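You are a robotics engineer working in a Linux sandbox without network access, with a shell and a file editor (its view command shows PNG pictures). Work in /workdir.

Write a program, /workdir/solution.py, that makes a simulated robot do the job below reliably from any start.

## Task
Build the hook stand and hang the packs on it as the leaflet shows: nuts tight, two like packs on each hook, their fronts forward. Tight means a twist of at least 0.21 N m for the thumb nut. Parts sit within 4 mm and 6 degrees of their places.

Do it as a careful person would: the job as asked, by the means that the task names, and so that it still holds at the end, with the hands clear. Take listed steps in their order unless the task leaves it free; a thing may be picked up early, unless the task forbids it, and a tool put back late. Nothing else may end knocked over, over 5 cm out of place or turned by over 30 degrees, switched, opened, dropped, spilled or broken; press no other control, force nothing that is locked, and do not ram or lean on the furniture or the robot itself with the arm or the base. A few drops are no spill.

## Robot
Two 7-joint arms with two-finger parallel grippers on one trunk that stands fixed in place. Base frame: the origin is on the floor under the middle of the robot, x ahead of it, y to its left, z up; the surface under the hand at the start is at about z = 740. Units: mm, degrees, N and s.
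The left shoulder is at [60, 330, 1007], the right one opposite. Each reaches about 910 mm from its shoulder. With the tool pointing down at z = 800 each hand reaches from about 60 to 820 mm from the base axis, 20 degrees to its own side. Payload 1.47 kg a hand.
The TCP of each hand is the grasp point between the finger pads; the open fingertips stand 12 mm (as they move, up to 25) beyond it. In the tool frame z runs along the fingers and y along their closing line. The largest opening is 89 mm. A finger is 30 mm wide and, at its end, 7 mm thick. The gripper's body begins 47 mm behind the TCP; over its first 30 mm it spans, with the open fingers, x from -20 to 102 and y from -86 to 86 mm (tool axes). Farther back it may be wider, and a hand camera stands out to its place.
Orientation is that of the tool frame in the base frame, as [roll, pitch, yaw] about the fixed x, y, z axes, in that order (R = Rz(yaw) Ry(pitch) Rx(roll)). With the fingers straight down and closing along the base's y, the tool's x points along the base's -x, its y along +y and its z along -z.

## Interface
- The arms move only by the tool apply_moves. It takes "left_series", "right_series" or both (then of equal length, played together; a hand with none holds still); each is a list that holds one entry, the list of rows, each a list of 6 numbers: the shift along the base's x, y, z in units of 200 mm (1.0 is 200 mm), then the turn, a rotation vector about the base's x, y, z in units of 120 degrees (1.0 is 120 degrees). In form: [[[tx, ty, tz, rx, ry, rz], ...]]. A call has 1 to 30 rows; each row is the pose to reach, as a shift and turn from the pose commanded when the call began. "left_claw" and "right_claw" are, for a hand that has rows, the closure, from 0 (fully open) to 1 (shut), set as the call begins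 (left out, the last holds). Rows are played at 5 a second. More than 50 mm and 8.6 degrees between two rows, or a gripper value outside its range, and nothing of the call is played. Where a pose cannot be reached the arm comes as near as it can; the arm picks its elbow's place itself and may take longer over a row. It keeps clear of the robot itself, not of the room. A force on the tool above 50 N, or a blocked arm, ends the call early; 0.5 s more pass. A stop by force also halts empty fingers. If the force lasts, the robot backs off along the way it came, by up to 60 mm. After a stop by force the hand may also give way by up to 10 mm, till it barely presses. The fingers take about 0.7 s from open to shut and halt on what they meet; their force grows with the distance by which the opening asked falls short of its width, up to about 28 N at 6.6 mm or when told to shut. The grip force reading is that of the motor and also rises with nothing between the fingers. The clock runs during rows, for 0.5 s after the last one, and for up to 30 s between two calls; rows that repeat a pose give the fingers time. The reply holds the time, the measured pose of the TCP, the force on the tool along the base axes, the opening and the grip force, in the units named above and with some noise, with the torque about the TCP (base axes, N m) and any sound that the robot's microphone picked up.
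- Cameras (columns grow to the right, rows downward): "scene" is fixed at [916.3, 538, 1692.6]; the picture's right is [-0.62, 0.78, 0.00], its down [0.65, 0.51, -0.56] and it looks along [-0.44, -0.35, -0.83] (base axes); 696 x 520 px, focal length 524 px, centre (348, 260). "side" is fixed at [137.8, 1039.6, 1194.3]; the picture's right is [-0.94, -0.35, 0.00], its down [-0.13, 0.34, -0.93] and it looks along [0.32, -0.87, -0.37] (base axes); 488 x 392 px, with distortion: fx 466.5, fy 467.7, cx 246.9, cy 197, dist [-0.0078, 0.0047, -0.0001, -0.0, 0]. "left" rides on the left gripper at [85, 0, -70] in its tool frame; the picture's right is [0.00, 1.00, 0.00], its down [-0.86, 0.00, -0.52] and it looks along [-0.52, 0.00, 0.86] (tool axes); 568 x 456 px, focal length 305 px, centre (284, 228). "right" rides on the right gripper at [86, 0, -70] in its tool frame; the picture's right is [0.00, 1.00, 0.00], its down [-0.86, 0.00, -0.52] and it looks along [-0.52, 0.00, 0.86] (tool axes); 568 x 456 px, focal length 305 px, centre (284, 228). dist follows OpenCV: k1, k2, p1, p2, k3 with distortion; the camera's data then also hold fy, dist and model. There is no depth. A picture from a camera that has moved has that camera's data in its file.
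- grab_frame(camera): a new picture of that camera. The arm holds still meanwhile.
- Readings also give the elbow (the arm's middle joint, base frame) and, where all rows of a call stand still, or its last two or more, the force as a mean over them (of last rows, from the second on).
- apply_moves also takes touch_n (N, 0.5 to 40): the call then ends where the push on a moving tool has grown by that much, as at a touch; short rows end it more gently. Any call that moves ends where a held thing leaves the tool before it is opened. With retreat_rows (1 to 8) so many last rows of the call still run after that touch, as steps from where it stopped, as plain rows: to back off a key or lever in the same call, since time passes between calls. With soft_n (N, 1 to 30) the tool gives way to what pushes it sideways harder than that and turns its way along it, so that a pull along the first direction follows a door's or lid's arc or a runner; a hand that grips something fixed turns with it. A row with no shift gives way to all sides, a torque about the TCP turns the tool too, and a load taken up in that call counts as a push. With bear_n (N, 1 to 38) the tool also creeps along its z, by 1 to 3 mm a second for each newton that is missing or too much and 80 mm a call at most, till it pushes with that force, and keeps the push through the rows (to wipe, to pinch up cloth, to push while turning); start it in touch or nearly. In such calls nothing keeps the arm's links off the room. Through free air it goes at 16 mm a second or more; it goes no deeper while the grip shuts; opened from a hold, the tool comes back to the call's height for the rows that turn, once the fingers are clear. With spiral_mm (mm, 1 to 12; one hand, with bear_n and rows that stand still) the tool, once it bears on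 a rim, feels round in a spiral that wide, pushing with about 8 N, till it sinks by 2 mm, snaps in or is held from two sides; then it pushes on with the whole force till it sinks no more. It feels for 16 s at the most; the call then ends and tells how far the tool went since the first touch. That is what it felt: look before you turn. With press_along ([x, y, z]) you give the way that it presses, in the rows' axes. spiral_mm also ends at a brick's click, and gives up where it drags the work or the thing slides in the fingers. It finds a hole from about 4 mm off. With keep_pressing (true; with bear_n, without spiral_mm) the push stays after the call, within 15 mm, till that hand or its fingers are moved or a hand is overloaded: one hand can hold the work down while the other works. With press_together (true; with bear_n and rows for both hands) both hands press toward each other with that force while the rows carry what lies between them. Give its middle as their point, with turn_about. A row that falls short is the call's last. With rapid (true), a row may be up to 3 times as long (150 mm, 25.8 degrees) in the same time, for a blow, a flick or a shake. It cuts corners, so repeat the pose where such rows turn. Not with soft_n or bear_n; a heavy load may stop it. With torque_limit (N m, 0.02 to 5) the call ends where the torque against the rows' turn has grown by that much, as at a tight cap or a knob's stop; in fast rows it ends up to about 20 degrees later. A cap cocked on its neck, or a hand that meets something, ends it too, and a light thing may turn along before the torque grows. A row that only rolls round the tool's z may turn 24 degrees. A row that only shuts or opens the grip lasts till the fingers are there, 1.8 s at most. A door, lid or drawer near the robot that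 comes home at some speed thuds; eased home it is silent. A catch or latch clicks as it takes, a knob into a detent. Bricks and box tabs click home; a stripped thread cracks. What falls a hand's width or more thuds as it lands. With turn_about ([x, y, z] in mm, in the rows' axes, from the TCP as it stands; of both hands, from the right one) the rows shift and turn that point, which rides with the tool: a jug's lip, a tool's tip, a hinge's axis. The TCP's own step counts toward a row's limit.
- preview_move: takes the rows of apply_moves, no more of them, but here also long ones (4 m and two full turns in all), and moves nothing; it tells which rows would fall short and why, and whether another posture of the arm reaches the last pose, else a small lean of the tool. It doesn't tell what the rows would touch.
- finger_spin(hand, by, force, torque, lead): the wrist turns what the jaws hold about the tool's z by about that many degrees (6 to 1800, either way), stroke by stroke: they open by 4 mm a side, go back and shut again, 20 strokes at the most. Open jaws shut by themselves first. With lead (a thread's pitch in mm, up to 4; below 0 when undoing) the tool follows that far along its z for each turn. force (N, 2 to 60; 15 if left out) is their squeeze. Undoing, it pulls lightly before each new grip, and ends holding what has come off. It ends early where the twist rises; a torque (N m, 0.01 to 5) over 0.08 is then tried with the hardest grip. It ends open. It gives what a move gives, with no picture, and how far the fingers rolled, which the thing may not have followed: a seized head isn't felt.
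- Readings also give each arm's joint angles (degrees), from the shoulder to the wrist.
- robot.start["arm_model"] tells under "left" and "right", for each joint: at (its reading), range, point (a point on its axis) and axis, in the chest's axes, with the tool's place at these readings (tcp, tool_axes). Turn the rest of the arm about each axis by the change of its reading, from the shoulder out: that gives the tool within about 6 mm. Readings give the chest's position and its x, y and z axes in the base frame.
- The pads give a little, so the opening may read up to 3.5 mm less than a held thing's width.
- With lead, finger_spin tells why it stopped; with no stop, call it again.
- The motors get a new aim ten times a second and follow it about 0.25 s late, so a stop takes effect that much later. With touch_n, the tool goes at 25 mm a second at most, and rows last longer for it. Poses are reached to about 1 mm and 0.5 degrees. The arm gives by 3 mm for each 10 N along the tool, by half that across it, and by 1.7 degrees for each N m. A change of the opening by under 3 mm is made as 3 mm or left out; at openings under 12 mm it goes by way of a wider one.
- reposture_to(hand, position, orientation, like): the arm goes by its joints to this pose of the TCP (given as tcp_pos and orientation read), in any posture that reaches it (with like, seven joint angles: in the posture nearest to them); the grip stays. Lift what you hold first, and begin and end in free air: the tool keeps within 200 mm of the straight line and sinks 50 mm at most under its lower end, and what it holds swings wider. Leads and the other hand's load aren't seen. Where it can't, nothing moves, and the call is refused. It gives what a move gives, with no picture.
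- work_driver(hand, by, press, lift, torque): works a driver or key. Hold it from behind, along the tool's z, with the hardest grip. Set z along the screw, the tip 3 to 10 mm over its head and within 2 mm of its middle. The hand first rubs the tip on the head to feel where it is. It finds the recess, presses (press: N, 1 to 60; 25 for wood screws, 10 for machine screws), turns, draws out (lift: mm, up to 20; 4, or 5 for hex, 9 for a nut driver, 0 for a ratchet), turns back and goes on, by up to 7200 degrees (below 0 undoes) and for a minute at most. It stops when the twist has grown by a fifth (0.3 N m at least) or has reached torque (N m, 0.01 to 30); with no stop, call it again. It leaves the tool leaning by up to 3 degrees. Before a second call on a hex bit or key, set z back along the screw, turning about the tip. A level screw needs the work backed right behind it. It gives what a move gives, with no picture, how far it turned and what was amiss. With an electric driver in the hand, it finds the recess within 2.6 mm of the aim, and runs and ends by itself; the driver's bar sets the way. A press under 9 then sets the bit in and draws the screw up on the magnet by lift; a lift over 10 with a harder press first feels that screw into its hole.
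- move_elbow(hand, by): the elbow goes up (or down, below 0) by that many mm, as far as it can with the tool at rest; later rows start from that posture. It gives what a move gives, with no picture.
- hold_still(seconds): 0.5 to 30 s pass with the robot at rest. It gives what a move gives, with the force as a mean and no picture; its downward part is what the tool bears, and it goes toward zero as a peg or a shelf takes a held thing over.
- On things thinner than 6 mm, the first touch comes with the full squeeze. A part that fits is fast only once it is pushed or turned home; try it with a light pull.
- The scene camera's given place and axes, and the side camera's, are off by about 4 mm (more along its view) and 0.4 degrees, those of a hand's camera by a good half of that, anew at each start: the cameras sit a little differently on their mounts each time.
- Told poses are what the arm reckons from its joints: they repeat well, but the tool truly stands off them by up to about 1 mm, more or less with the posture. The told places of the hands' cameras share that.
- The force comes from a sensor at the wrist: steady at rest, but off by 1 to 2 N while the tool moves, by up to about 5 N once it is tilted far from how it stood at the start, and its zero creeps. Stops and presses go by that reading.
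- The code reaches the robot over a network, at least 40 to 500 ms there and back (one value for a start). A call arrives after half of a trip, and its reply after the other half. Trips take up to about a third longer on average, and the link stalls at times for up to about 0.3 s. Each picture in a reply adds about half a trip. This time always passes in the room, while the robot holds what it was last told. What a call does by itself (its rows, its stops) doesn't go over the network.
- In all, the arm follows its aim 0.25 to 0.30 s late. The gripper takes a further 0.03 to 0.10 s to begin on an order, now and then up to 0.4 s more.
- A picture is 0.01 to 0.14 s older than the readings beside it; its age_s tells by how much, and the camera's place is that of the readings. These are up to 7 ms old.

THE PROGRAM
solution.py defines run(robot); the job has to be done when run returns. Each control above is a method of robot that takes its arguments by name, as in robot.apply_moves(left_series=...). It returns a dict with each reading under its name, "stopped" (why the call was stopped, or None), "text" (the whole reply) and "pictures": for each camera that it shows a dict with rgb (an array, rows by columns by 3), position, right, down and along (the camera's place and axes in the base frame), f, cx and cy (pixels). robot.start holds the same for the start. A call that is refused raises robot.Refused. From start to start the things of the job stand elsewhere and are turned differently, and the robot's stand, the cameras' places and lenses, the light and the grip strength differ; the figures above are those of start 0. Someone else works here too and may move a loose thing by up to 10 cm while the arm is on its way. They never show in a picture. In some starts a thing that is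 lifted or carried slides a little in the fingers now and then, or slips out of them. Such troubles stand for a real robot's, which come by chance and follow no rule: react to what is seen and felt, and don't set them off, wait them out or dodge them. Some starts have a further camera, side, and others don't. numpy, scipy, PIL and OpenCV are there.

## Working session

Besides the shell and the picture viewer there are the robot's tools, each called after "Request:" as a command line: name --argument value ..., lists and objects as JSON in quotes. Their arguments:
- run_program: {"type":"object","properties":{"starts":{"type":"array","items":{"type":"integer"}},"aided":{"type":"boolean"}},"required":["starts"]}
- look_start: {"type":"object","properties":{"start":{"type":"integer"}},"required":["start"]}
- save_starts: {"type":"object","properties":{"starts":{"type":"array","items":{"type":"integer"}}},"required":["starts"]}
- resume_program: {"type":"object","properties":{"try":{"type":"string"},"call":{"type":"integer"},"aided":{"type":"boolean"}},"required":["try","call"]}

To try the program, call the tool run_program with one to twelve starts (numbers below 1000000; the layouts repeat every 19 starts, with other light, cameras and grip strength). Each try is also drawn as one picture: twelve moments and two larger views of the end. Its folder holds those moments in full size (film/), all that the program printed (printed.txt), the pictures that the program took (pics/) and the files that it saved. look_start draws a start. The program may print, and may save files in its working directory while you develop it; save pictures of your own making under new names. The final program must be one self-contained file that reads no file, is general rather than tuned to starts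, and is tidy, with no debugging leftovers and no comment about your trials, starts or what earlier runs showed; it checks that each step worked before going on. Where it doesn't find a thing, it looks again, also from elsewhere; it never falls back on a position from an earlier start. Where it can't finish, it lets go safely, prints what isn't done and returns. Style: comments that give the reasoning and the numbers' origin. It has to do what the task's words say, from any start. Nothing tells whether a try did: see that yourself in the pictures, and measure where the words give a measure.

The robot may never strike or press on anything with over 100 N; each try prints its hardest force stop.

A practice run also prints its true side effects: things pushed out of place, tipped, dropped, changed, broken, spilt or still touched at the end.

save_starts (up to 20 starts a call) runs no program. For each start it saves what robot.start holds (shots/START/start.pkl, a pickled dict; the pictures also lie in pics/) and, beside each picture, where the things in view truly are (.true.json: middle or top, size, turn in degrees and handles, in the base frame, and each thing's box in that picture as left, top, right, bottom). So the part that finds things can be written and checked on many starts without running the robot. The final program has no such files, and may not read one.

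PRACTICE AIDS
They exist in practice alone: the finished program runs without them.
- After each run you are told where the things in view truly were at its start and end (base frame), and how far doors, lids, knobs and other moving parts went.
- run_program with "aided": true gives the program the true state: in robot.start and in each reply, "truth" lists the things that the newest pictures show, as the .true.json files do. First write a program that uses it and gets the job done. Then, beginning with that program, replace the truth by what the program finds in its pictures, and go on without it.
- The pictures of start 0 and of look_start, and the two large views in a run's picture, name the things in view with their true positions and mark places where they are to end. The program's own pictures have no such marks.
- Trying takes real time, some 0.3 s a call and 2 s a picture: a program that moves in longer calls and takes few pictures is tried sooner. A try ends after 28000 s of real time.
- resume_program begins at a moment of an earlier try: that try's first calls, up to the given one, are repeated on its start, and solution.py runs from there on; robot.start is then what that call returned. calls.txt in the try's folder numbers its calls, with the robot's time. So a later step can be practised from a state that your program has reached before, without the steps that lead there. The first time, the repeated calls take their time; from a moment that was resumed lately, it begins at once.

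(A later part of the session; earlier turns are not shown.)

Request:
run_program --starts '[304,307,308,309,310,311,312,313,316,317,321,322]' --aided true

```text
start 304: the program ran to its end; ended at 1675 s after 686 calls; force stops 0; side effects: none; picture: runs/029_start304/film.png
truly, at the start (base frame, mm): hook stand base middle [447.0, 38.0, 759.0], turned -94.0 degrees; square post middle [555.0, 450.0, 827.0], turned -90.0 degrees; square post middle [555.0, 380.0, 827.0], turned -90.0 degrees; crossbar middle [303.0, 8.0, 752.0], turned 83.0 degrees; saddle hook middle [393.0, 506.0, 756.0], turned 62.0 degrees; hair tie pack middle [525.0, -310.0, 789.0], turned -88.0 degrees; hair tie pack middle [579.0, -237.0, 789.0], turned -169.0 degrees; saddle hook middle [275.0, 373.0, 787.0], turned 128.0 degrees; hair clip pack middle [408.0, -336.0, 789.0], turned -56.0 degrees; hair clip pack middle [305.0, -235.0, 789.0], turned -17.0 degrees; saddle hook middle [615.0, 546.0, 756.0], turned -179.0 degrees; shower cap pack middle [380.0, -403.0, 789.0], turned 156.0 degrees; shower cap pack middle [618.0, 102.0, 789.0], turned -51.0 degrees; saddle hook middle [341.0, 254.0, 756.0], turned 88.0 degrees; hair net pack middle [657.0, -403.0, 789.0], turned 173.0 degrees; hair net pack middle [448.0, -199.0, 789.0], turned -28.0 degrees
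truly, at the end (base frame, mm): hook stand base middle [447.0, 38.0, 759.0], turned -94.0 degrees; square post middle [481.0, -112.0, 826.0], turned -95.0 degrees; square post middle [503.0, 180.0, 826.0], turned -96.0 degrees; crossbar middle [493.0, 34.0, 887.0], turned 86.0 degrees; saddle hook middle [464.0, 135.0, 890.0], turned -94.0 degrees; hair tie pack middle [437.0, 137.0, 841.0], turned -94.0 degrees; hair tie pack middle [477.0, 134.0, 842.0], turned -94.0 degrees; saddle hook middle [449.0, -62.0, 890.0], turned -94.0 degrees; hair clip pack middle [433.0, 71.0, 841.0], turned -94.0 degrees; hair clip pack middle [472.0, 69.0, 842.0], turned -95.0 degrees; saddle hook middle [459.0, 69.0, 890.0], turned -94.0 degrees; shower cap pack middle [427.0, 6.0, 841.0], turned -94.0 degrees; shower cap pack middle [467.0, 4.0, 842.0], turned -94.0 degrees; saddle hook middle [454.0, 4.0, 890.0], turned -94.0 degrees; hair net pack middle [423.0, -60.0, 841.0], turned -94.0 degrees; hair net pack middle [462.0, -63.0, 842.0], turned -94.0 degrees
The stand is built and all packs hang on it.
end cpu 132

start 307: the program ran to its end; ended at 1709 s after 817 calls; force stops 0; side effects: none; picture: runs/029_start307/film.png
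truly, at the start (base frame, mm): hook stand base middle [430.0, -61.0, 759.0], turned -93.0 degrees; square post middle [555.0, 350.0, 827.0], turned -90.0 degrees; square post middle [555.0, 280.0, 827.0], turned -90.0 degrees; crossbar middle [318.0, -61.0, 752.0], turned -91.0 degrees; saddle hook middle [276.0, 31.0, 756.0], turned -6.0 degrees; hair tie pack middle [556.0, -397.0, 789.0], turned 131.0 degrees; hair tie pack middle [491.0, -334.0, 789.0], turned 126.0 degrees; saddle hook middle [325.0, 183.0, 764.0], turned 23.0 degrees; hair clip pack middle [605.0, -473.0, 789.0], turned -172.0 degrees; hair clip pack middle [564.0, -63.0, 789.0], turned -107.0 degrees; saddle hook middle [604.0, 13.0, 756.0], turned 86.0 degrees; shower cap pack middle [453.0, -437.0, 789.0], turned 80.0 degrees; shower cap pack middle [262.0, -175.0, 789.0], turned -50.0 degrees; saddle hook middle [523.0, 413.0, 756.0], turned -90.0 degrees; hair net pack middle [388.0, -312.0, 789.0], turned 141.0 degrees; hair net pack middle [599.0, -128.0, 789.0], turned 21.0 degrees
truly, at the end (base frame, mm): hook stand base middle [430.0, -61.0, 759.0], turned -93.0 degrees; square post middle [483.0, 82.0, 826.0], turned -95.0 degrees; square post middle [467.0, -209.0, 826.0], turned 174.0 degrees; crossbar middle [475.0, -64.0, 887.0], turned -93.0 degrees; saddle hook middle [444.0, 36.0, 890.0], turned -93.0 degrees; hair tie pack middle [416.0, 38.0, 841.0], turned -92.0 degrees; hair tie pack middle [457.0, 36.0, 842.0], turned -93.0 degrees; saddle hook middle [440.0, -29.0, 890.0], turned -93.0 degrees; hair clip pack middle [454.0, -30.0, 842.0], turned -93.0 degrees; hair clip pack middle [413.0, -28.0, 841.0], turned -94.0 degrees; saddle hook middle [433.0, -161.0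, 890.0], turned -93.0 degrees; shower cap pack middle [411.0, -94.0, 841.0], turned -93.0 degrees; shower cap pack middle [449.0, -96.0, 842.0], turned -93.0 degrees; saddle hook middle [437.0, -96.0, 890.0], turned -93.0 degrees; hair net pack middle [406.0, -160.0, 841.0], turned -93.0 degrees; hair net pack middle [446.0, -162.0, 842.0], turned -94.0 degrees
The stand is built and all packs hang on it.
end cpu 193

start 308: the program ran to its end; ended at 1545 s after 702 calls; force stops 0; side effects: none; picture: runs/029_start308/film.png
truly, at the start (base frame, mm): hook stand base middle [615.0, -40.0, 759.0], turned -90.0 degrees; square post middle [705.0, 350.0, 827.0], turned -90.0 degrees; square post middle [705.0, 280.0, 827.0], turned -90.0 degrees; crossbar middle [517.0, -2.0, 752.0], turned -91.0 degrees; saddle hook middle [647.0, 425.0, 756.0], turned 136.0 degrees; hair tie pack middle [653.0, -353.0, 789.0], turned 166.0 degrees; hair tie pack middle [741.0, -462.0, 789.0], turned 164.0 degrees; saddle hook middle [409.0, 289.0, 756.0], turned -147.0 degrees; hair clip pack middle [534.0, -324.0, 789.0], turned 123.0 degrees; hair clip pack middle [438.0, -172.0, 789.0], turned -120.0 degrees; saddle hook middle [733.0, 99.0, 756.0], turned -8.0 degrees; shower cap pack middle [461.0, -527.0, 789.0], turned 18.0 degrees; shower cap pack middle [709.0, -277.0, 789.0], turned 165.0 degrees; saddle hook middle [754.0, -32.0, 756.0], turned 81.0 degrees; hair net pack middle [646.0, -422.0, 789.0], turned -62.0 degrees; hair net pack middle [624.0, -252.0, 789.0], turned 137.0 degrees
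truly, at the end (base frame, mm): hook stand base middle [615.0, -40.0, 759.0], turned -90.0 degrees; square post middle [660.0, 106.0, 826.0], turned -92.0 degrees; square post middle [660.0, -185.0, 826.0], turned -92.0 degrees; crossbar middle [660.0, -40.0, 887.0], turned -90.0 degrees; saddle hook middle [624.0, -7.0, 890.0], turned -90.0 degrees; hair tie pack middle [636.0, 59.0, 842.0], turned -90.0 degrees; hair tie pack middle [596.0, 59.0, 841.0], turned -90.0 degrees; saddle hook middle [624.0, 59.0, 890.0], turned -90.0 degrees; hair clip pack middle [597.0, -7.0, 841.0], turned -90.0 degrees; hair clip pack middle [637.0, -7.0, 842.0], turned -90.0 degrees; saddle hook middle [624.0, -74.0, 890.0], turned -90.0 degrees; shower cap pack middle [597.0, -73.0, 841.0], turned -90.0 degrees; shower cap pack middle [636.0, -74.0, 842.0], turned -90.0 degrees; saddle hook middle [624.0, -138.0, 890.0], turned -90.0 degrees; hair net pack middle [637.0, -138.0, 842.0], turned -90.0 degrees; hair net pack middle [597.0, -139.0, 841.0], turned -90.0 degrees
The stand is built and all packs hang on it.
end cpu 193

start 309: the program ran to its end; ended at 1283 s after 618 calls; force stops 0; side effects: none; picture: runs/029_start309/film.png
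truly, at the start (base frame, mm): hook stand base middle [462.0, 30.0, 759.0], turned -89.0 degrees; square post middle [555.0, 400.0, 827.0], turned -90.0 degrees; square post middle [555.0, 330.0, 827.0], turned -90.0 degrees; crossbar middle [340.0, -48.0, 752.0], turned -85.0 degrees; saddle hook middle [440.0, 403.0, 764.0], turned -115.0 degrees; hair tie pack middle [364.0, -436.0, 789.0], turned -152.0 degrees; hair tie pack middle [343.0, -252.0, 789.0], turned 75.0 degrees; saddle hook middle [397.0, 303.0, 764.0], turned 103.0 degrees; hair clip pack middle [467.0, -259.0, 789.0], turned 92.0 degrees; hair clip pack middle [279.0, -149.0, 789.0], turned 121.0 degrees; saddle hook middle [260.0, 232.0, 756.0], turned -174.0 degrees; shower cap pack middle [443.0, -199.0, 789.0], turned 166.0 degrees; shower cap pack middle [400.0, -323.0, 789.0], turned 124.0 degrees; saddle hook middle [524.0, 507.0, 756.0], turned -125.0 degrees; hair net pack middle [527.0, -241.0, 789.0], turned 93.0 degrees; hair net pack middle [596.0, -2.0, 789.0], turned 106.0 degrees
truly, at the end (base frame, mm): hook stand base middle [462.0, 30.0, 759.0], turned -89.0 degrees; square post middle [510.0, -115.0, 826.0], turned 178.0 degrees; square post middle [503.0, 177.0, 826.0], turned -91.0 degrees; crossbar middle [507.0, 31.0, 887.0], turned -89.0 degrees; saddle hook middle [472.0, -3.0, 890.0], turned -89.0 degrees; hair tie pack middle [443.0, 128.0, 841.0], turned -89.0 degrees; hair tie pack middle [480.0, 129.0, 842.0], turned -88.0 degrees; saddle hook middle [470.0, 63.0, 890.0], turned -89.0 degrees; hair clip pack middle [443.0, 62.0, 841.0], turned -88.0 degrees; hair clip pack middle [483.0, 63.0, 842.0], turned -89.0 degrees; saddle hook middle [473.0, -68.0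, 890.0], turned -89.0 degrees; shower cap pack middle [483.0, -3.0, 842.0], turned -89.0 degrees; shower cap pack middle [443.0, -4.0, 841.0], turned -89.0 degrees; saddle hook middle [469.0, 129.0, 890.0], turned -89.0 degrees; hair net pack middle [446.0, -68.0, 841.0], turned -88.0 degrees; hair net pack middle [485.0, -68.0, 842.0], turned -88.0 degrees
The stand is built and all packs hang on it.
end cpu 123

start 310: the program ran to its end; ended at 1434 s after 676 calls; force stops 0; side effects: none; picture: runs/029_start310/film.png
truly, at the start (base frame, mm): hook stand base middle [468.0, -75.0, 759.0], turned -93.0 degrees; square post middle [555.0, 300.0, 827.0], turned -90.0 degrees; square post middle [555.0, 230.0, 827.0], turned -90.0 degrees; crossbar middle [365.0, -44.0, 752.0], turned -91.0 degrees; saddle hook middle [632.0, 128.0, 756.0], turned -40.0 degrees; hair tie pack middle [337.0, -276.0, 789.0], turned 142.0 degrees; hair tie pack middle [483.0, -473.0, 789.0], turned 165.0 degrees; saddle hook middle [301.0, 331.0, 764.0], turned -163.0 degrees; hair clip pack middle [380.0, -430.0, 789.0], turned -7.0 degrees; hair clip pack middle [632.0, -278.0, 789.0], turned 1.0 degrees; saddle hook middle [384.0, 200.0, 772.0], turned -90.0 degrees; shower cap pack middle [591.0, -449.0, 789.0], turned 16.0 degrees; shower cap pack middle [518.0, -283.0, 789.0], turned -136.0 degrees; saddle hook middle [269.0, 182.0, 756.0], turned -10.0 degrees; hair net pack middle [591.0, -366.0, 789.0], turned -49.0 degrees; hair net pack middle [337.0, -512.0, 789.0], turned 142.0 degrees
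truly, at the end (base frame, mm): hook stand base middle [468.0, -75.0, 759.0], turned -93.0 degrees; square post middle [519.0, 68.0, 826.0], turned -96.0 degrees; square post middle [506.0, -224.0, 826.0], turned 175.0 degrees; crossbar middle [513.0, -77.0, 887.0], turned -93.0 degrees; saddle hook middle [475.0, -110.0, 890.0], turned -93.0 degrees; hair tie pack middle [494.0, 24.0, 842.0], turned -94.0 degrees; hair tie pack middle [454.0, 25.0, 841.0], turned -92.0 degrees; saddle hook middle [472.0, -174.0, 890.0], turned -93.0 degrees; hair clip pack middle [451.0, -42.0, 841.0], turned -93.0 degrees; hair clip pack middle [492.0, -44.0, 842.0], turned -93.0 degrees; saddle hook middle [482.0, 24.0, 890.0], turned -93.0 degrees; shower cap pack middle [488.0, -110.0, 842.0], turned -92.0 degrees; shower cap pack middle [448.0, -108.0, 841.0], turned -93.0 degrees; saddle hook middle [478.0, -43.0, 890.0], turned -93.0 degrees; hair net pack middle [485.0, -175.0, 842.0], turned -93.0 degrees; hair net pack middle [445.0, -173.0, 841.0], turned -93.0 degrees
The stand is built and all packs hang on it.
end cpu 135

start 311: the program ran to its end; ended at 1374 s after 658 calls; force stops 0; side effects: none; picture: runs/029_start311/film.png
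truly, at the start (base frame, mm): hook stand base middle [544.0, -77.0, 759.0], turned -86.0 degrees; square post middle [655.0, 300.0, 827.0], turned -90.0 degrees; square post middle [655.0, 230.0, 827.0], turned -90.0 degrees; crossbar middle [407.0, -91.0, 752.0], turned -80.0 degrees; saddle hook middle [734.0, 260.0, 756.0], turned 80.0 degrees; hair tie pack middle [521.0, -401.0, 789.0], turned -126.0 degrees; hair tie pack middle [503.0, -502.0, 789.0], turned -114.0 degrees; saddle hook middle [455.0, 177.0, 764.0], turned 15.0 degrees; hair clip pack middle [718.0, -381.0, 789.0], turned 109.0 degrees; hair clip pack middle [732.0, -265.0, 789.0], turned -5.0 degrees; saddle hook middle [672.0, 391.0, 756.0], turned -152.0 degrees; shower cap pack middle [453.0, -413.0, 789.0], turned -171.0 degrees; shower cap pack middle [711.0, -82.0, 789.0], turned 73.0 degrees; saddle hook middle [732.0, 100.0, 756.0], turned 177.0 degrees; hair net pack middle [715.0, -155.0, 789.0], turned 143.0 degrees; hair net pack middle [605.0, -307.0, 789.0], turned 174.0 degrees
truly, at the end (base frame, mm): hook stand base middle [544.0, -77.0, 759.0], turned -86.0 degrees; square post middle [580.0, 72.0, 826.0], turned -89.0 degrees; square post middle [598.0, -220.0, 826.0], turned -178.0 degrees; crossbar middle [589.0, -74.0, 887.0], turned -86.0 degrees; saddle hook middle [560.0, -176.0, 890.0], turned -86.0 degrees; hair tie pack middle [521.0, 21.0, 841.0], turned -86.0 degrees; hair tie pack middle [559.0, 23.0, 842.0], turned -86.0 degrees; saddle hook middle [547.0, 22.0, 890.0], turned -86.0 degrees; hair clip pack middle [524.0, -46.0, 841.0], turned -87.0 degrees; hair clip pack middle [564.0, -43.0, 842.0], turned -86.0 degrees; saddle hook middle [555.0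, -109.0, 890.0], turned -86.0 degrees; shower cap pack middle [528.0, -111.0, 841.0], turned -87.0 degrees; shower cap pack middle [569.0, -108.0, 842.0], turned -86.0 degrees; saddle hook middle [551.0, -44.0, 890.0], turned -86.0 degrees; hair net pack middle [532.0, -177.0, 841.0], turned -87.0 degrees; hair net pack middle [572.0, -175.0, 842.0], turned -86.0 degrees
The stand is built and all packs hang on it.
end cpu 166

start 312: the program ran to its end; ended at 1476 s after 697 calls; force stops 0; side effects: none; picture: runs/029_start312/film.png
truly, at the start (base frame, mm): hook stand base middle [438.0, -18.0, 759.0], turned -91.0 degrees; square post middle [505.0, 350.0, 827.0], turned -90.0 degrees; square post middle [505.0, 280.0, 827.0], turned -90.0 degrees; crossbar middle [256.0, 78.0, 752.0], turned -76.0 degrees; saddle hook middle [426.0, 262.0, 764.0], turned 115.0 degrees; hair tie pack middle [544.0, -224.0, 789.0], turned 56.0 degrees; hair tie pack middle [256.0, -464.0, 789.0], turned 143.0 degrees; saddle hook middle [318.0, 328.0, 764.0], turned -134.0 degrees; hair clip pack middle [599.0, -420.0, 789.0], turned 6.0 degrees; hair clip pack middle [366.0, -388.0, 789.0], turned 173.0 degrees; saddle hook middle [428.0, 364.0, 764.0], turned 5.0 degrees; shower cap pack middle [428.0, -287.0, 789.0], turned -96.0 degrees; shower cap pack middle [332.0, -320.0, 789.0], turned -108.0 degrees; saddle hook middle [556.0, -31.0, 756.0], turned -4.0 degrees; hair net pack middle [308.0, -116.0, 789.0], turned -57.0 degrees; hair net pack middle [342.0, -499.0, 789.0], turned 61.0 degrees
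truly, at the end (base frame, mm): hook stand base middle [438.0, -18.0, 759.0], turned -91.0 degrees; square post middle [484.0, 128.0, 826.0], turned -93.0 degrees; square post middle [481.0, -164.0, 826.0], turned 177.0 degrees; crossbar middle [483.0, -19.0, 887.0], turned -90.0 degrees; saddle hook middle [446.0, -119.0, 890.0], turned -90.0 degrees; hair tie pack middle [460.0, 80.0, 842.0], turned -91.0 degrees; hair tie pack middle [420.0, 81.0, 841.0], turned -91.0 degrees; saddle hook middle [446.0, -52.0, 890.0], turned -90.0 degrees; hair clip pack middle [420.0, 14.0, 841.0], turned -90.0 degrees; hair clip pack middle [459.0, 13.0, 842.0], turned -91.0 degrees; saddle hook middle [446.0, 13.0, 890.0], turned -90.0 degrees; shower cap pack middle [459.0, -52.0, 842.0], turned -90.0 degrees; shower cap pack middle [419.0, -52.0, 841.0], turned -91.0 degrees; saddle hook middle [447.0, 80.0, 890.0], turned -90.0 degrees; hair net pack middle [458.0, -119.0, 842.0], turned -90.0 degrees; hair net pack middle [419.0, -119.0, 841.0], turned -90.0 degrees
The stand is built and all packs hang on it.
end cpu 136

start 313: the program ran to its end; ended at 1525 s after 725 calls; force stops 0; side effects: none; picture: runs/029_start313/film.png
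truly, at the start (base frame, mm): hook stand base middle [585.0, -105.0, 759.0], turned 65.0 degrees; square post middle [655.0, 300.0, 827.0], turned -90.0 degrees; square post middle [655.0, 230.0, 827.0], turned -90.0 degrees; crossbar middle [410.0, -81.0, 752.0], turned -90.0 degrees; saddle hook middle [516.0, 330.0, 764.0], turned 95.0 degrees; hair tie pack middle [589.0, -373.0, 789.0], turned 118.0 degrees; hair tie pack middle [488.0, -426.0, 789.0], turned 176.0 degrees; saddle hook middle [391.0, 271.0, 764.0], turned -34.0 degrees; hair clip pack middle [522.0, -592.0, 789.0], turned -92.0 degrees; hair clip pack middle [525.0, -485.0, 789.0], turned -32.0 degrees; saddle hook middle [743.0, 200.0, 756.0], turned -15.0 degrees; shower cap pack middle [490.0, -361.0, 789.0], turned -107.0 degrees; shower cap pack middle [361.0, -490.0, 789.0], turned 124.0 degrees; saddle hook middle [463.0, 113.0, 758.0], turned -104.0 degrees; hair net pack middle [740.0, -539.0, 789.0], turned 103.0 degrees; hair net pack middle [794.0, -364.0, 789.0], turned 89.0 degrees
truly, at the end (base frame, mm): hook stand base middle [585.0, -105.0, 759.0], turned 65.0 degrees; square post middle [484.0, -218.0, 826.0], turned -116.0 degrees; square post middle [605.0, 46.0, 826.0], turned -116.0 degrees; crossbar middle [544.0, -86.0, 887.0], turned -114.0 degrees; saddle hook middle [618.0, -11.0, 890.0], turned 66.0 degrees; hair tie pack middle [524.0, -185.0, 842.0], turned 66.0 degrees; hair tie pack middle [561.0, -202.0, 841.0], turned 65.0 degrees; saddle hook middle [564.0, -131.0, 890.0], turned 66.0 degrees; hair clip pack middle [590.0, -143.0, 841.0], turned 66.0 degrees; hair clip pack middle [552.0, -126.0, 842.0], turned 65.0 degrees; saddle hook middle [591.0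, -72.0, 890.0], turned 66.0 degrees; shower cap pack middle [615.0, -83.0, 841.0], turned 65.0 degrees; shower cap pack middle [579.0, -66.0, 842.0], turned 65.0 degrees; saddle hook middle [537.0, -191.0, 890.0], turned 66.0 degrees; hair net pack middle [643.0, -22.0, 841.0], turned 65.0 degrees; hair net pack middle [607.0, -6.0, 842.0], turned 66.0 degrees
The stand is built and all packs hang on it.
end cpu 153

start 316: the program ran to its end; ended at 1583 s after 728 calls; force stops 0; side effects: none; picture: runs/029_start316/film.png
truly, at the start (base frame, mm): hook stand base middle [696.0, -66.0, 759.0], turned 110.0 degrees; square post middle [705.0, 300.0, 827.0], turned -90.0 degrees; square post middle [705.0, 230.0, 827.0], turned -90.0 degrees; crossbar middle [419.0, 35.0, 752.0], turned -95.0 degrees; saddle hook middle [780.0, 264.0, 756.0], turned 18.0 degrees; hair tie pack middle [482.0, -273.0, 789.0], turned -148.0 degrees; hair tie pack middle [609.0, -472.0, 789.0], turned -28.0 degrees; saddle hook middle [605.0, 228.0, 764.0], turned -147.0 degrees; hair clip pack middle [452.0, -374.0, 789.0], turned -107.0 degrees; hair clip pack middle [663.0, -287.0, 789.0], turned -177.0 degrees; saddle hook middle [492.0, 274.0, 764.0], turned -178.0 degrees; shower cap pack middle [715.0, -606.0, 789.0], turned 104.0 degrees; shower cap pack middle [489.0, -222.0, 789.0], turned 0.0 degrees; saddle hook middle [514.0, -119.0, 756.0], turned -140.0 degrees; hair net pack middle [766.0, -431.0, 789.0], turned -87.0 degrees; hair net pack middle [447.0, -612.0, 789.0], turned 57.0 degrees
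truly, at the end (base frame, mm): hook stand base middle [696.0, -66.0, 759.0], turned 110.0 degrees; square post middle [703.0, -218.0, 826.0], turned -162.0 degrees; square post middle [605.0, 57.0, 826.0], turned -162.0 degrees; crossbar middle [654.0, -80.0, 887.0], turned -70.0 degrees; saddle hook middle [655.0, 25.0, 890.0], turned 110.0 degrees; hair tie pack middle [746.0, -152.0, 841.0], turned 110.0 degrees; hair tie pack middle [709.0, -166.0, 842.0], turned 111.0 degrees; saddle hook middle [677.0, -38.0, 890.0], turned 110.0 degrees; hair clip pack middle [725.0, -90.0, 841.0], turned 109.0 degrees; hair clip pack middle [687.0, -105.0, 842.0], turned 109.0 degrees; saddle hook middle [699.0, -100.0, 890.0], turned 110.0 degrees; shower cap pack middle [704.0, -28.0, 841.0], turned 109.0 degrees; shower cap pack middle [665.0, -42.0, 842.0], turned 109.0 degrees; saddle hook middle [721.0, -162.0, 890.0], turned 110.0 degrees; hair net pack middle [681.0, 34.0, 841.0], turned 109.0 degrees; hair net pack middle [643.0, 21.0, 842.0], turned 110.0 degrees
The stand is built and all packs hang on it.
end cpu 267

start 317: the program ran to its end; ended at 1507 s after 713 calls; force stops 0; side effects: none; picture: runs/029_start317/film.png
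truly, at the start (base frame, mm): hook stand base middle [600.0, -59.0, 759.0], turned -91.0 degrees; square post middle [655.0, 400.0, 827.0], turned -90.0 degrees; square post middle [655.0, 330.0, 827.0], turned -90.0 degrees; crossbar middle [441.0, 31.0, 752.0], turned -94.0 degrees; saddle hook middle [422.0, 483.0, 750.0], turned 91.0 degrees; hair tie pack middle [479.0, -414.0, 789.0], turned -5.0 degrees; hair tie pack middle [544.0, -481.0, 789.0], turned -69.0 degrees; saddle hook middle [643.0, 190.0, 756.0], turned -105.0 degrees; hair clip pack middle [613.0, -291.0, 789.0], turned 85.0 degrees; hair clip pack middle [709.0, 62.0, 789.0], turned 97.0 degrees; saddle hook middle [677.0, 272.0, 764.0], turned 86.0 degrees; shower cap pack middle [383.0, -300.0, 789.0], turned -122.0 degrees; shower cap pack middle [396.0, -233.0, 789.0], turned 172.0 degrees; saddle hook middle [571.0, 315.0, 764.0], turned 18.0 degrees; hair net pack middle [497.0, -106.0, 789.0], turned -95.0 degrees; hair net pack middle [434.0, -173.0, 789.0], turned 173.0 degrees
truly, at the end (base frame, mm): hook stand base middle [600.0, -59.0, 759.0], turned -91.0 degrees; square post middle [643.0, -206.0, 826.0], turned -94.0 degrees; square post middle [647.0, 86.0, 826.0], turned -93.0 degrees; crossbar middle [645.0, -60.0, 887.0], turned -90.0 degrees; saddle hook middle [608.0, -158.0, 890.0], turned -90.0 degrees; hair tie pack middle [582.0, 41.0, 841.0], turned -90.0 degrees; hair tie pack middle [621.0, 41.0, 842.0], turned -90.0 degrees; saddle hook middle [609.0, -26.0, 890.0], turned -90.0 degrees; hair clip pack middle [621.0, -26.0, 842.0], turned -90.0 degrees; hair clip pack middle [581.0, -26.0, 841.0], turned -90.0 degrees; saddle hook middle [608.0, -92.0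, 890.0], turned -90.0 degrees; shower cap pack middle [581.0, -91.0, 841.0], turned -90.0 degrees; shower cap pack middle [620.0, -92.0, 842.0], turned -91.0 degrees; saddle hook middle [609.0, 41.0, 890.0], turned -90.0 degrees; hair net pack middle [580.0, -158.0, 841.0], turned -90.0 degrees; hair net pack middle [620.0, -158.0, 842.0], turned -91.0 degrees
The stand is built and all packs hang on it.
end cpu 205

start 321: the program ran to its end; ended at 237 s after 177 calls; force stops 0; side effects: none; picture: runs/029_start321/film.png
truly, at the start (base frame, mm): hook stand base middle [507.0, -70.0, 759.0], turned 1.0 degrees; square post middle [555.0, 400.0, 827.0], turned -90.0 degrees; square post middle [555.0, 330.0, 827.0], turned -90.0 degrees; crossbar middle [296.0, 47.0, 752.0], turned 102.0 degrees; saddle hook middle [608.0, 504.0, 756.0], turned 143.0 degrees; hair tie pack middle [493.0, -194.0, 789.0], turned -127.0 degrees; hair tie pack middle [458.0, -321.0, 789.0], turned -29.0 degrees; saddle hook middle [433.0, 432.0, 764.0], turned 90.0 degrees; hair clip pack middle [330.0, -222.0, 789.0], turned 95.0 degrees; hair clip pack middle [578.0, -181.0, 789.0], turned -9.0 degrees; saddle hook middle [412.0, 182.0, 756.0], turned -118.0 degrees; shower cap pack middle [264.0, -211.0, 789.0], turned -164.0 degrees; shower cap pack middle [542.0, -453.0, 789.0], turned -65.0 degrees; saddle hook middle [323.0, 310.0, 764.0], turned 12.0 degrees; hair net pack middle [673.0, -368.0, 789.0], turned 72.0 degrees; hair net pack middle [298.0, -304.0, 789.0], turned 69.0 degrees
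truly, at the end (base frame, mm): hook stand base middle [507.0, -70.0, 759.0], turned 1.0 degrees; square post middle [555.0, 400.0, 827.0], turned -90.0 degrees; square post middle [555.0, 330.0, 827.0], turned -90.0 degrees; crossbar middle [296.0, 47.0, 752.0], turned 102.0 degrees; saddle hook middle [608.0, 504.0, 756.0], turned 143.0 degrees; hair tie pack middle [493.0, -194.0, 789.0], turned -127.0 degrees; hair tie pack middle [458.0, -321.0, 789.0], turned -29.0 degrees; saddle hook middle [433.0, 432.0, 764.0], turned 90.0 degrees; hair clip pack middle [330.0, -222.0, 789.0], turned 95.0 degrees; hair clip pack middle [578.0, -181.0, 789.0], turned -9.0 degrees; saddle hook middle [412.0, 182.0, 756.0], turned -118.0 degrees; shower cap pack middle [264.0, -211.0, 789.0], turned -164.0 degrees; shower cap pack middle [542.0, -453.0, 789.0], turned -65.0 degrees; saddle hook middle [323.0, 310.0, 764.0], turned 12.0 degrees; hair net pack middle [673.0, -368.0, 789.0], turned 72.0 degrees; hair net pack middle [298.0, -304.0, 789.0], turned 69.0 degrees
Stopped: the base or the leaflet is not to be found.
end cpu 10

start 322: the program ran to its end; ended at 1572 s after 725 calls; force stops 0; side effects: none; picture: runs/029_start322/film.png
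truly, at the start (base frame, mm): hook stand base middle [553.0, -72.0, 759.0], turned 131.0 degrees; square post middle [605.0, 300.0, 827.0], turned -90.0 degrees; square post middle [605.0, 230.0, 827.0], turned -90.0 degrees; crossbar middle [365.0, -90.0, 752.0], turned -90.0 degrees; saddle hook middle [450.0, 273.0, 764.0], turned 102.0 degrees; hair tie pack middle [576.0, -384.0, 789.0], turned -136.0 degrees; hair tie pack middle [591.0, -458.0, 789.0], turned 115.0 degrees; saddle hook middle [305.0, 35.0, 756.0], turned -155.0 degrees; hair clip pack middle [380.0, -309.0, 789.0], turned -1.0 degrees; hair clip pack middle [571.0, -310.0, 789.0], turned 134.0 degrees; saddle hook middle [616.0, 170.0, 764.0], turned 63.0 degrees; shower cap pack middle [357.0, -500.0, 789.0], turned -4.0 degrees; shower cap pack middle [426.0, -578.0, 789.0], turned -82.0 degrees; saddle hook middle [570.0, 384.0, 756.0], turned 59.0 degrees; hair net pack middle [465.0, -389.0, 789.0], turned -98.0 degrees; hair net pack middle [687.0, -429.0, 789.0], turned 72.0 degrees
truly, at the end (base frame, mm): hook stand base middle [553.0, -72.0, 759.0], turned 131.0 degrees; square post middle [424.0, 9.0, 826.0], turned -142.0 degrees; square post middle [615.0, -212.0, 826.0], turned -142.0 degrees; crossbar middle [519.0, -101.0, 887.0], turned -49.0 degrees; saddle hook middle [568.0, -102.0, 890.0], turned 131.0 degrees; hair tie pack middle [633.0, -135.0, 841.0], turned 132.0 degrees; hair tie pack middle [602.0, -162.0, 842.0], turned 131.0 degrees; saddle hook middle [612.0, -153.0, 890.0], turned 131.0 degrees; hair clip pack middle [588.0, -84.0, 841.0], turned 131.0 degrees; hair clip pack middle [558.0, -110.0, 842.0], turned 131.0 degrees; saddle hook middle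 [525.0, -52.0, 890.0], turned 131.0 degrees; shower cap pack middle [515.0, -61.0, 842.0], turned 131.0 degrees; shower cap pack middle [545.0, -35.0, 841.0], turned 130.0 degrees; saddle hook middle [482.0, -3.0, 890.0], turned 131.0 degrees; hair net pack middle [502.0, 14.0, 841.0], turned 131.0 degrees; hair net pack middle [473.0, -12.0, 842.0], turned 131.0 degrees
The stand is built and all packs hang on it.
end cpu 164
```

```bash
cd /workdir && ls && wc -l src/*.py && cat runs/029_start321/log.txt | head -60 && ls runs/029_start321 runs/029_start321/pics
```

```text
dev
mont.py
pics
runs
shots
solution.py
src
start0
   216 src/a_geom.py
   187 src/b_parts.py
   171 src/c_fit.py
   454 src/d_find.py
   215 src/e_arm.py
   645 src/f_plan.py
   302 src/g_scout.py
   368 src/h_build.py
  2558 total
[230s c175 p54] Stopped: the base or the leaflet is not to be found.
[237s c177 p54] Not done: everything.
[237s c177 p54] end cpu 10
runs/029_start321:
calls.txt
film
film.png
log.txt
pics
printed.txt
rec.pkl
solution.py

runs/029_start321/pics:
000_left.json
000_left.png
000_right.json
000_right.png
000_scene.json
000_scene.png
000_side.json
000_side.png
009_left.json
009_left.png
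012_left.json
012_left.png
016_left.json
016_left.png
019_left.json
019_left.png
023_left.json
023_left.png
026_left.json
026_left.png
030_left.json
030_left.png
033_left.json
033_left.png
037_left.json
037_left.png
040_left.json
040_left.png
048_right.json
048_right.png
051_right.json
051_right.png
055_right.json
055_right.png
058_right.json
058_right.png
062_right.json
062_right.png
065_right.json
065_right.png
069_right.json
069_right.png
072_right.json
072_right.png
076_right.json
076_right.png
079_right.json
079_right.png
085_right.json
085_right.png
088_right.json
088_right.png
092_right.json
092_right.png
095_right.json
095_right.png
099_right.json
099_right.png
102_right.json
102_right.png
106_right.json
106_right.png
109_right.json
109_right.png
112_right.json
112_right.png
119_left.json
119_left.png
122_left.json
122_left.png
125_left.json
125_left.png
129_left.json
129_left.png
132_left.json
132_left.png
136_left.json
136_left.png
139_left.json
139_left.png
142_left.json
142_left.png
146_left.json
146_left.png
151_left.json
151_left.png
154_left.json
154_left.png
157_left.json
157_left.png
161_left.json
161_left.png
164_left.json
164_left.png
167_left.json
167_left.png
171_left.json
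171_left.png
174_left.json
174_left.png
180_right.json
180_right.png
183_right.json
183_right.png
186_right.json
186_right.png
189_right.json
189_right.png
193_right.json
193_right.png
196_right.json
196_right.png
199_right.json
199_right.png
203_right.json
203_right.png
```

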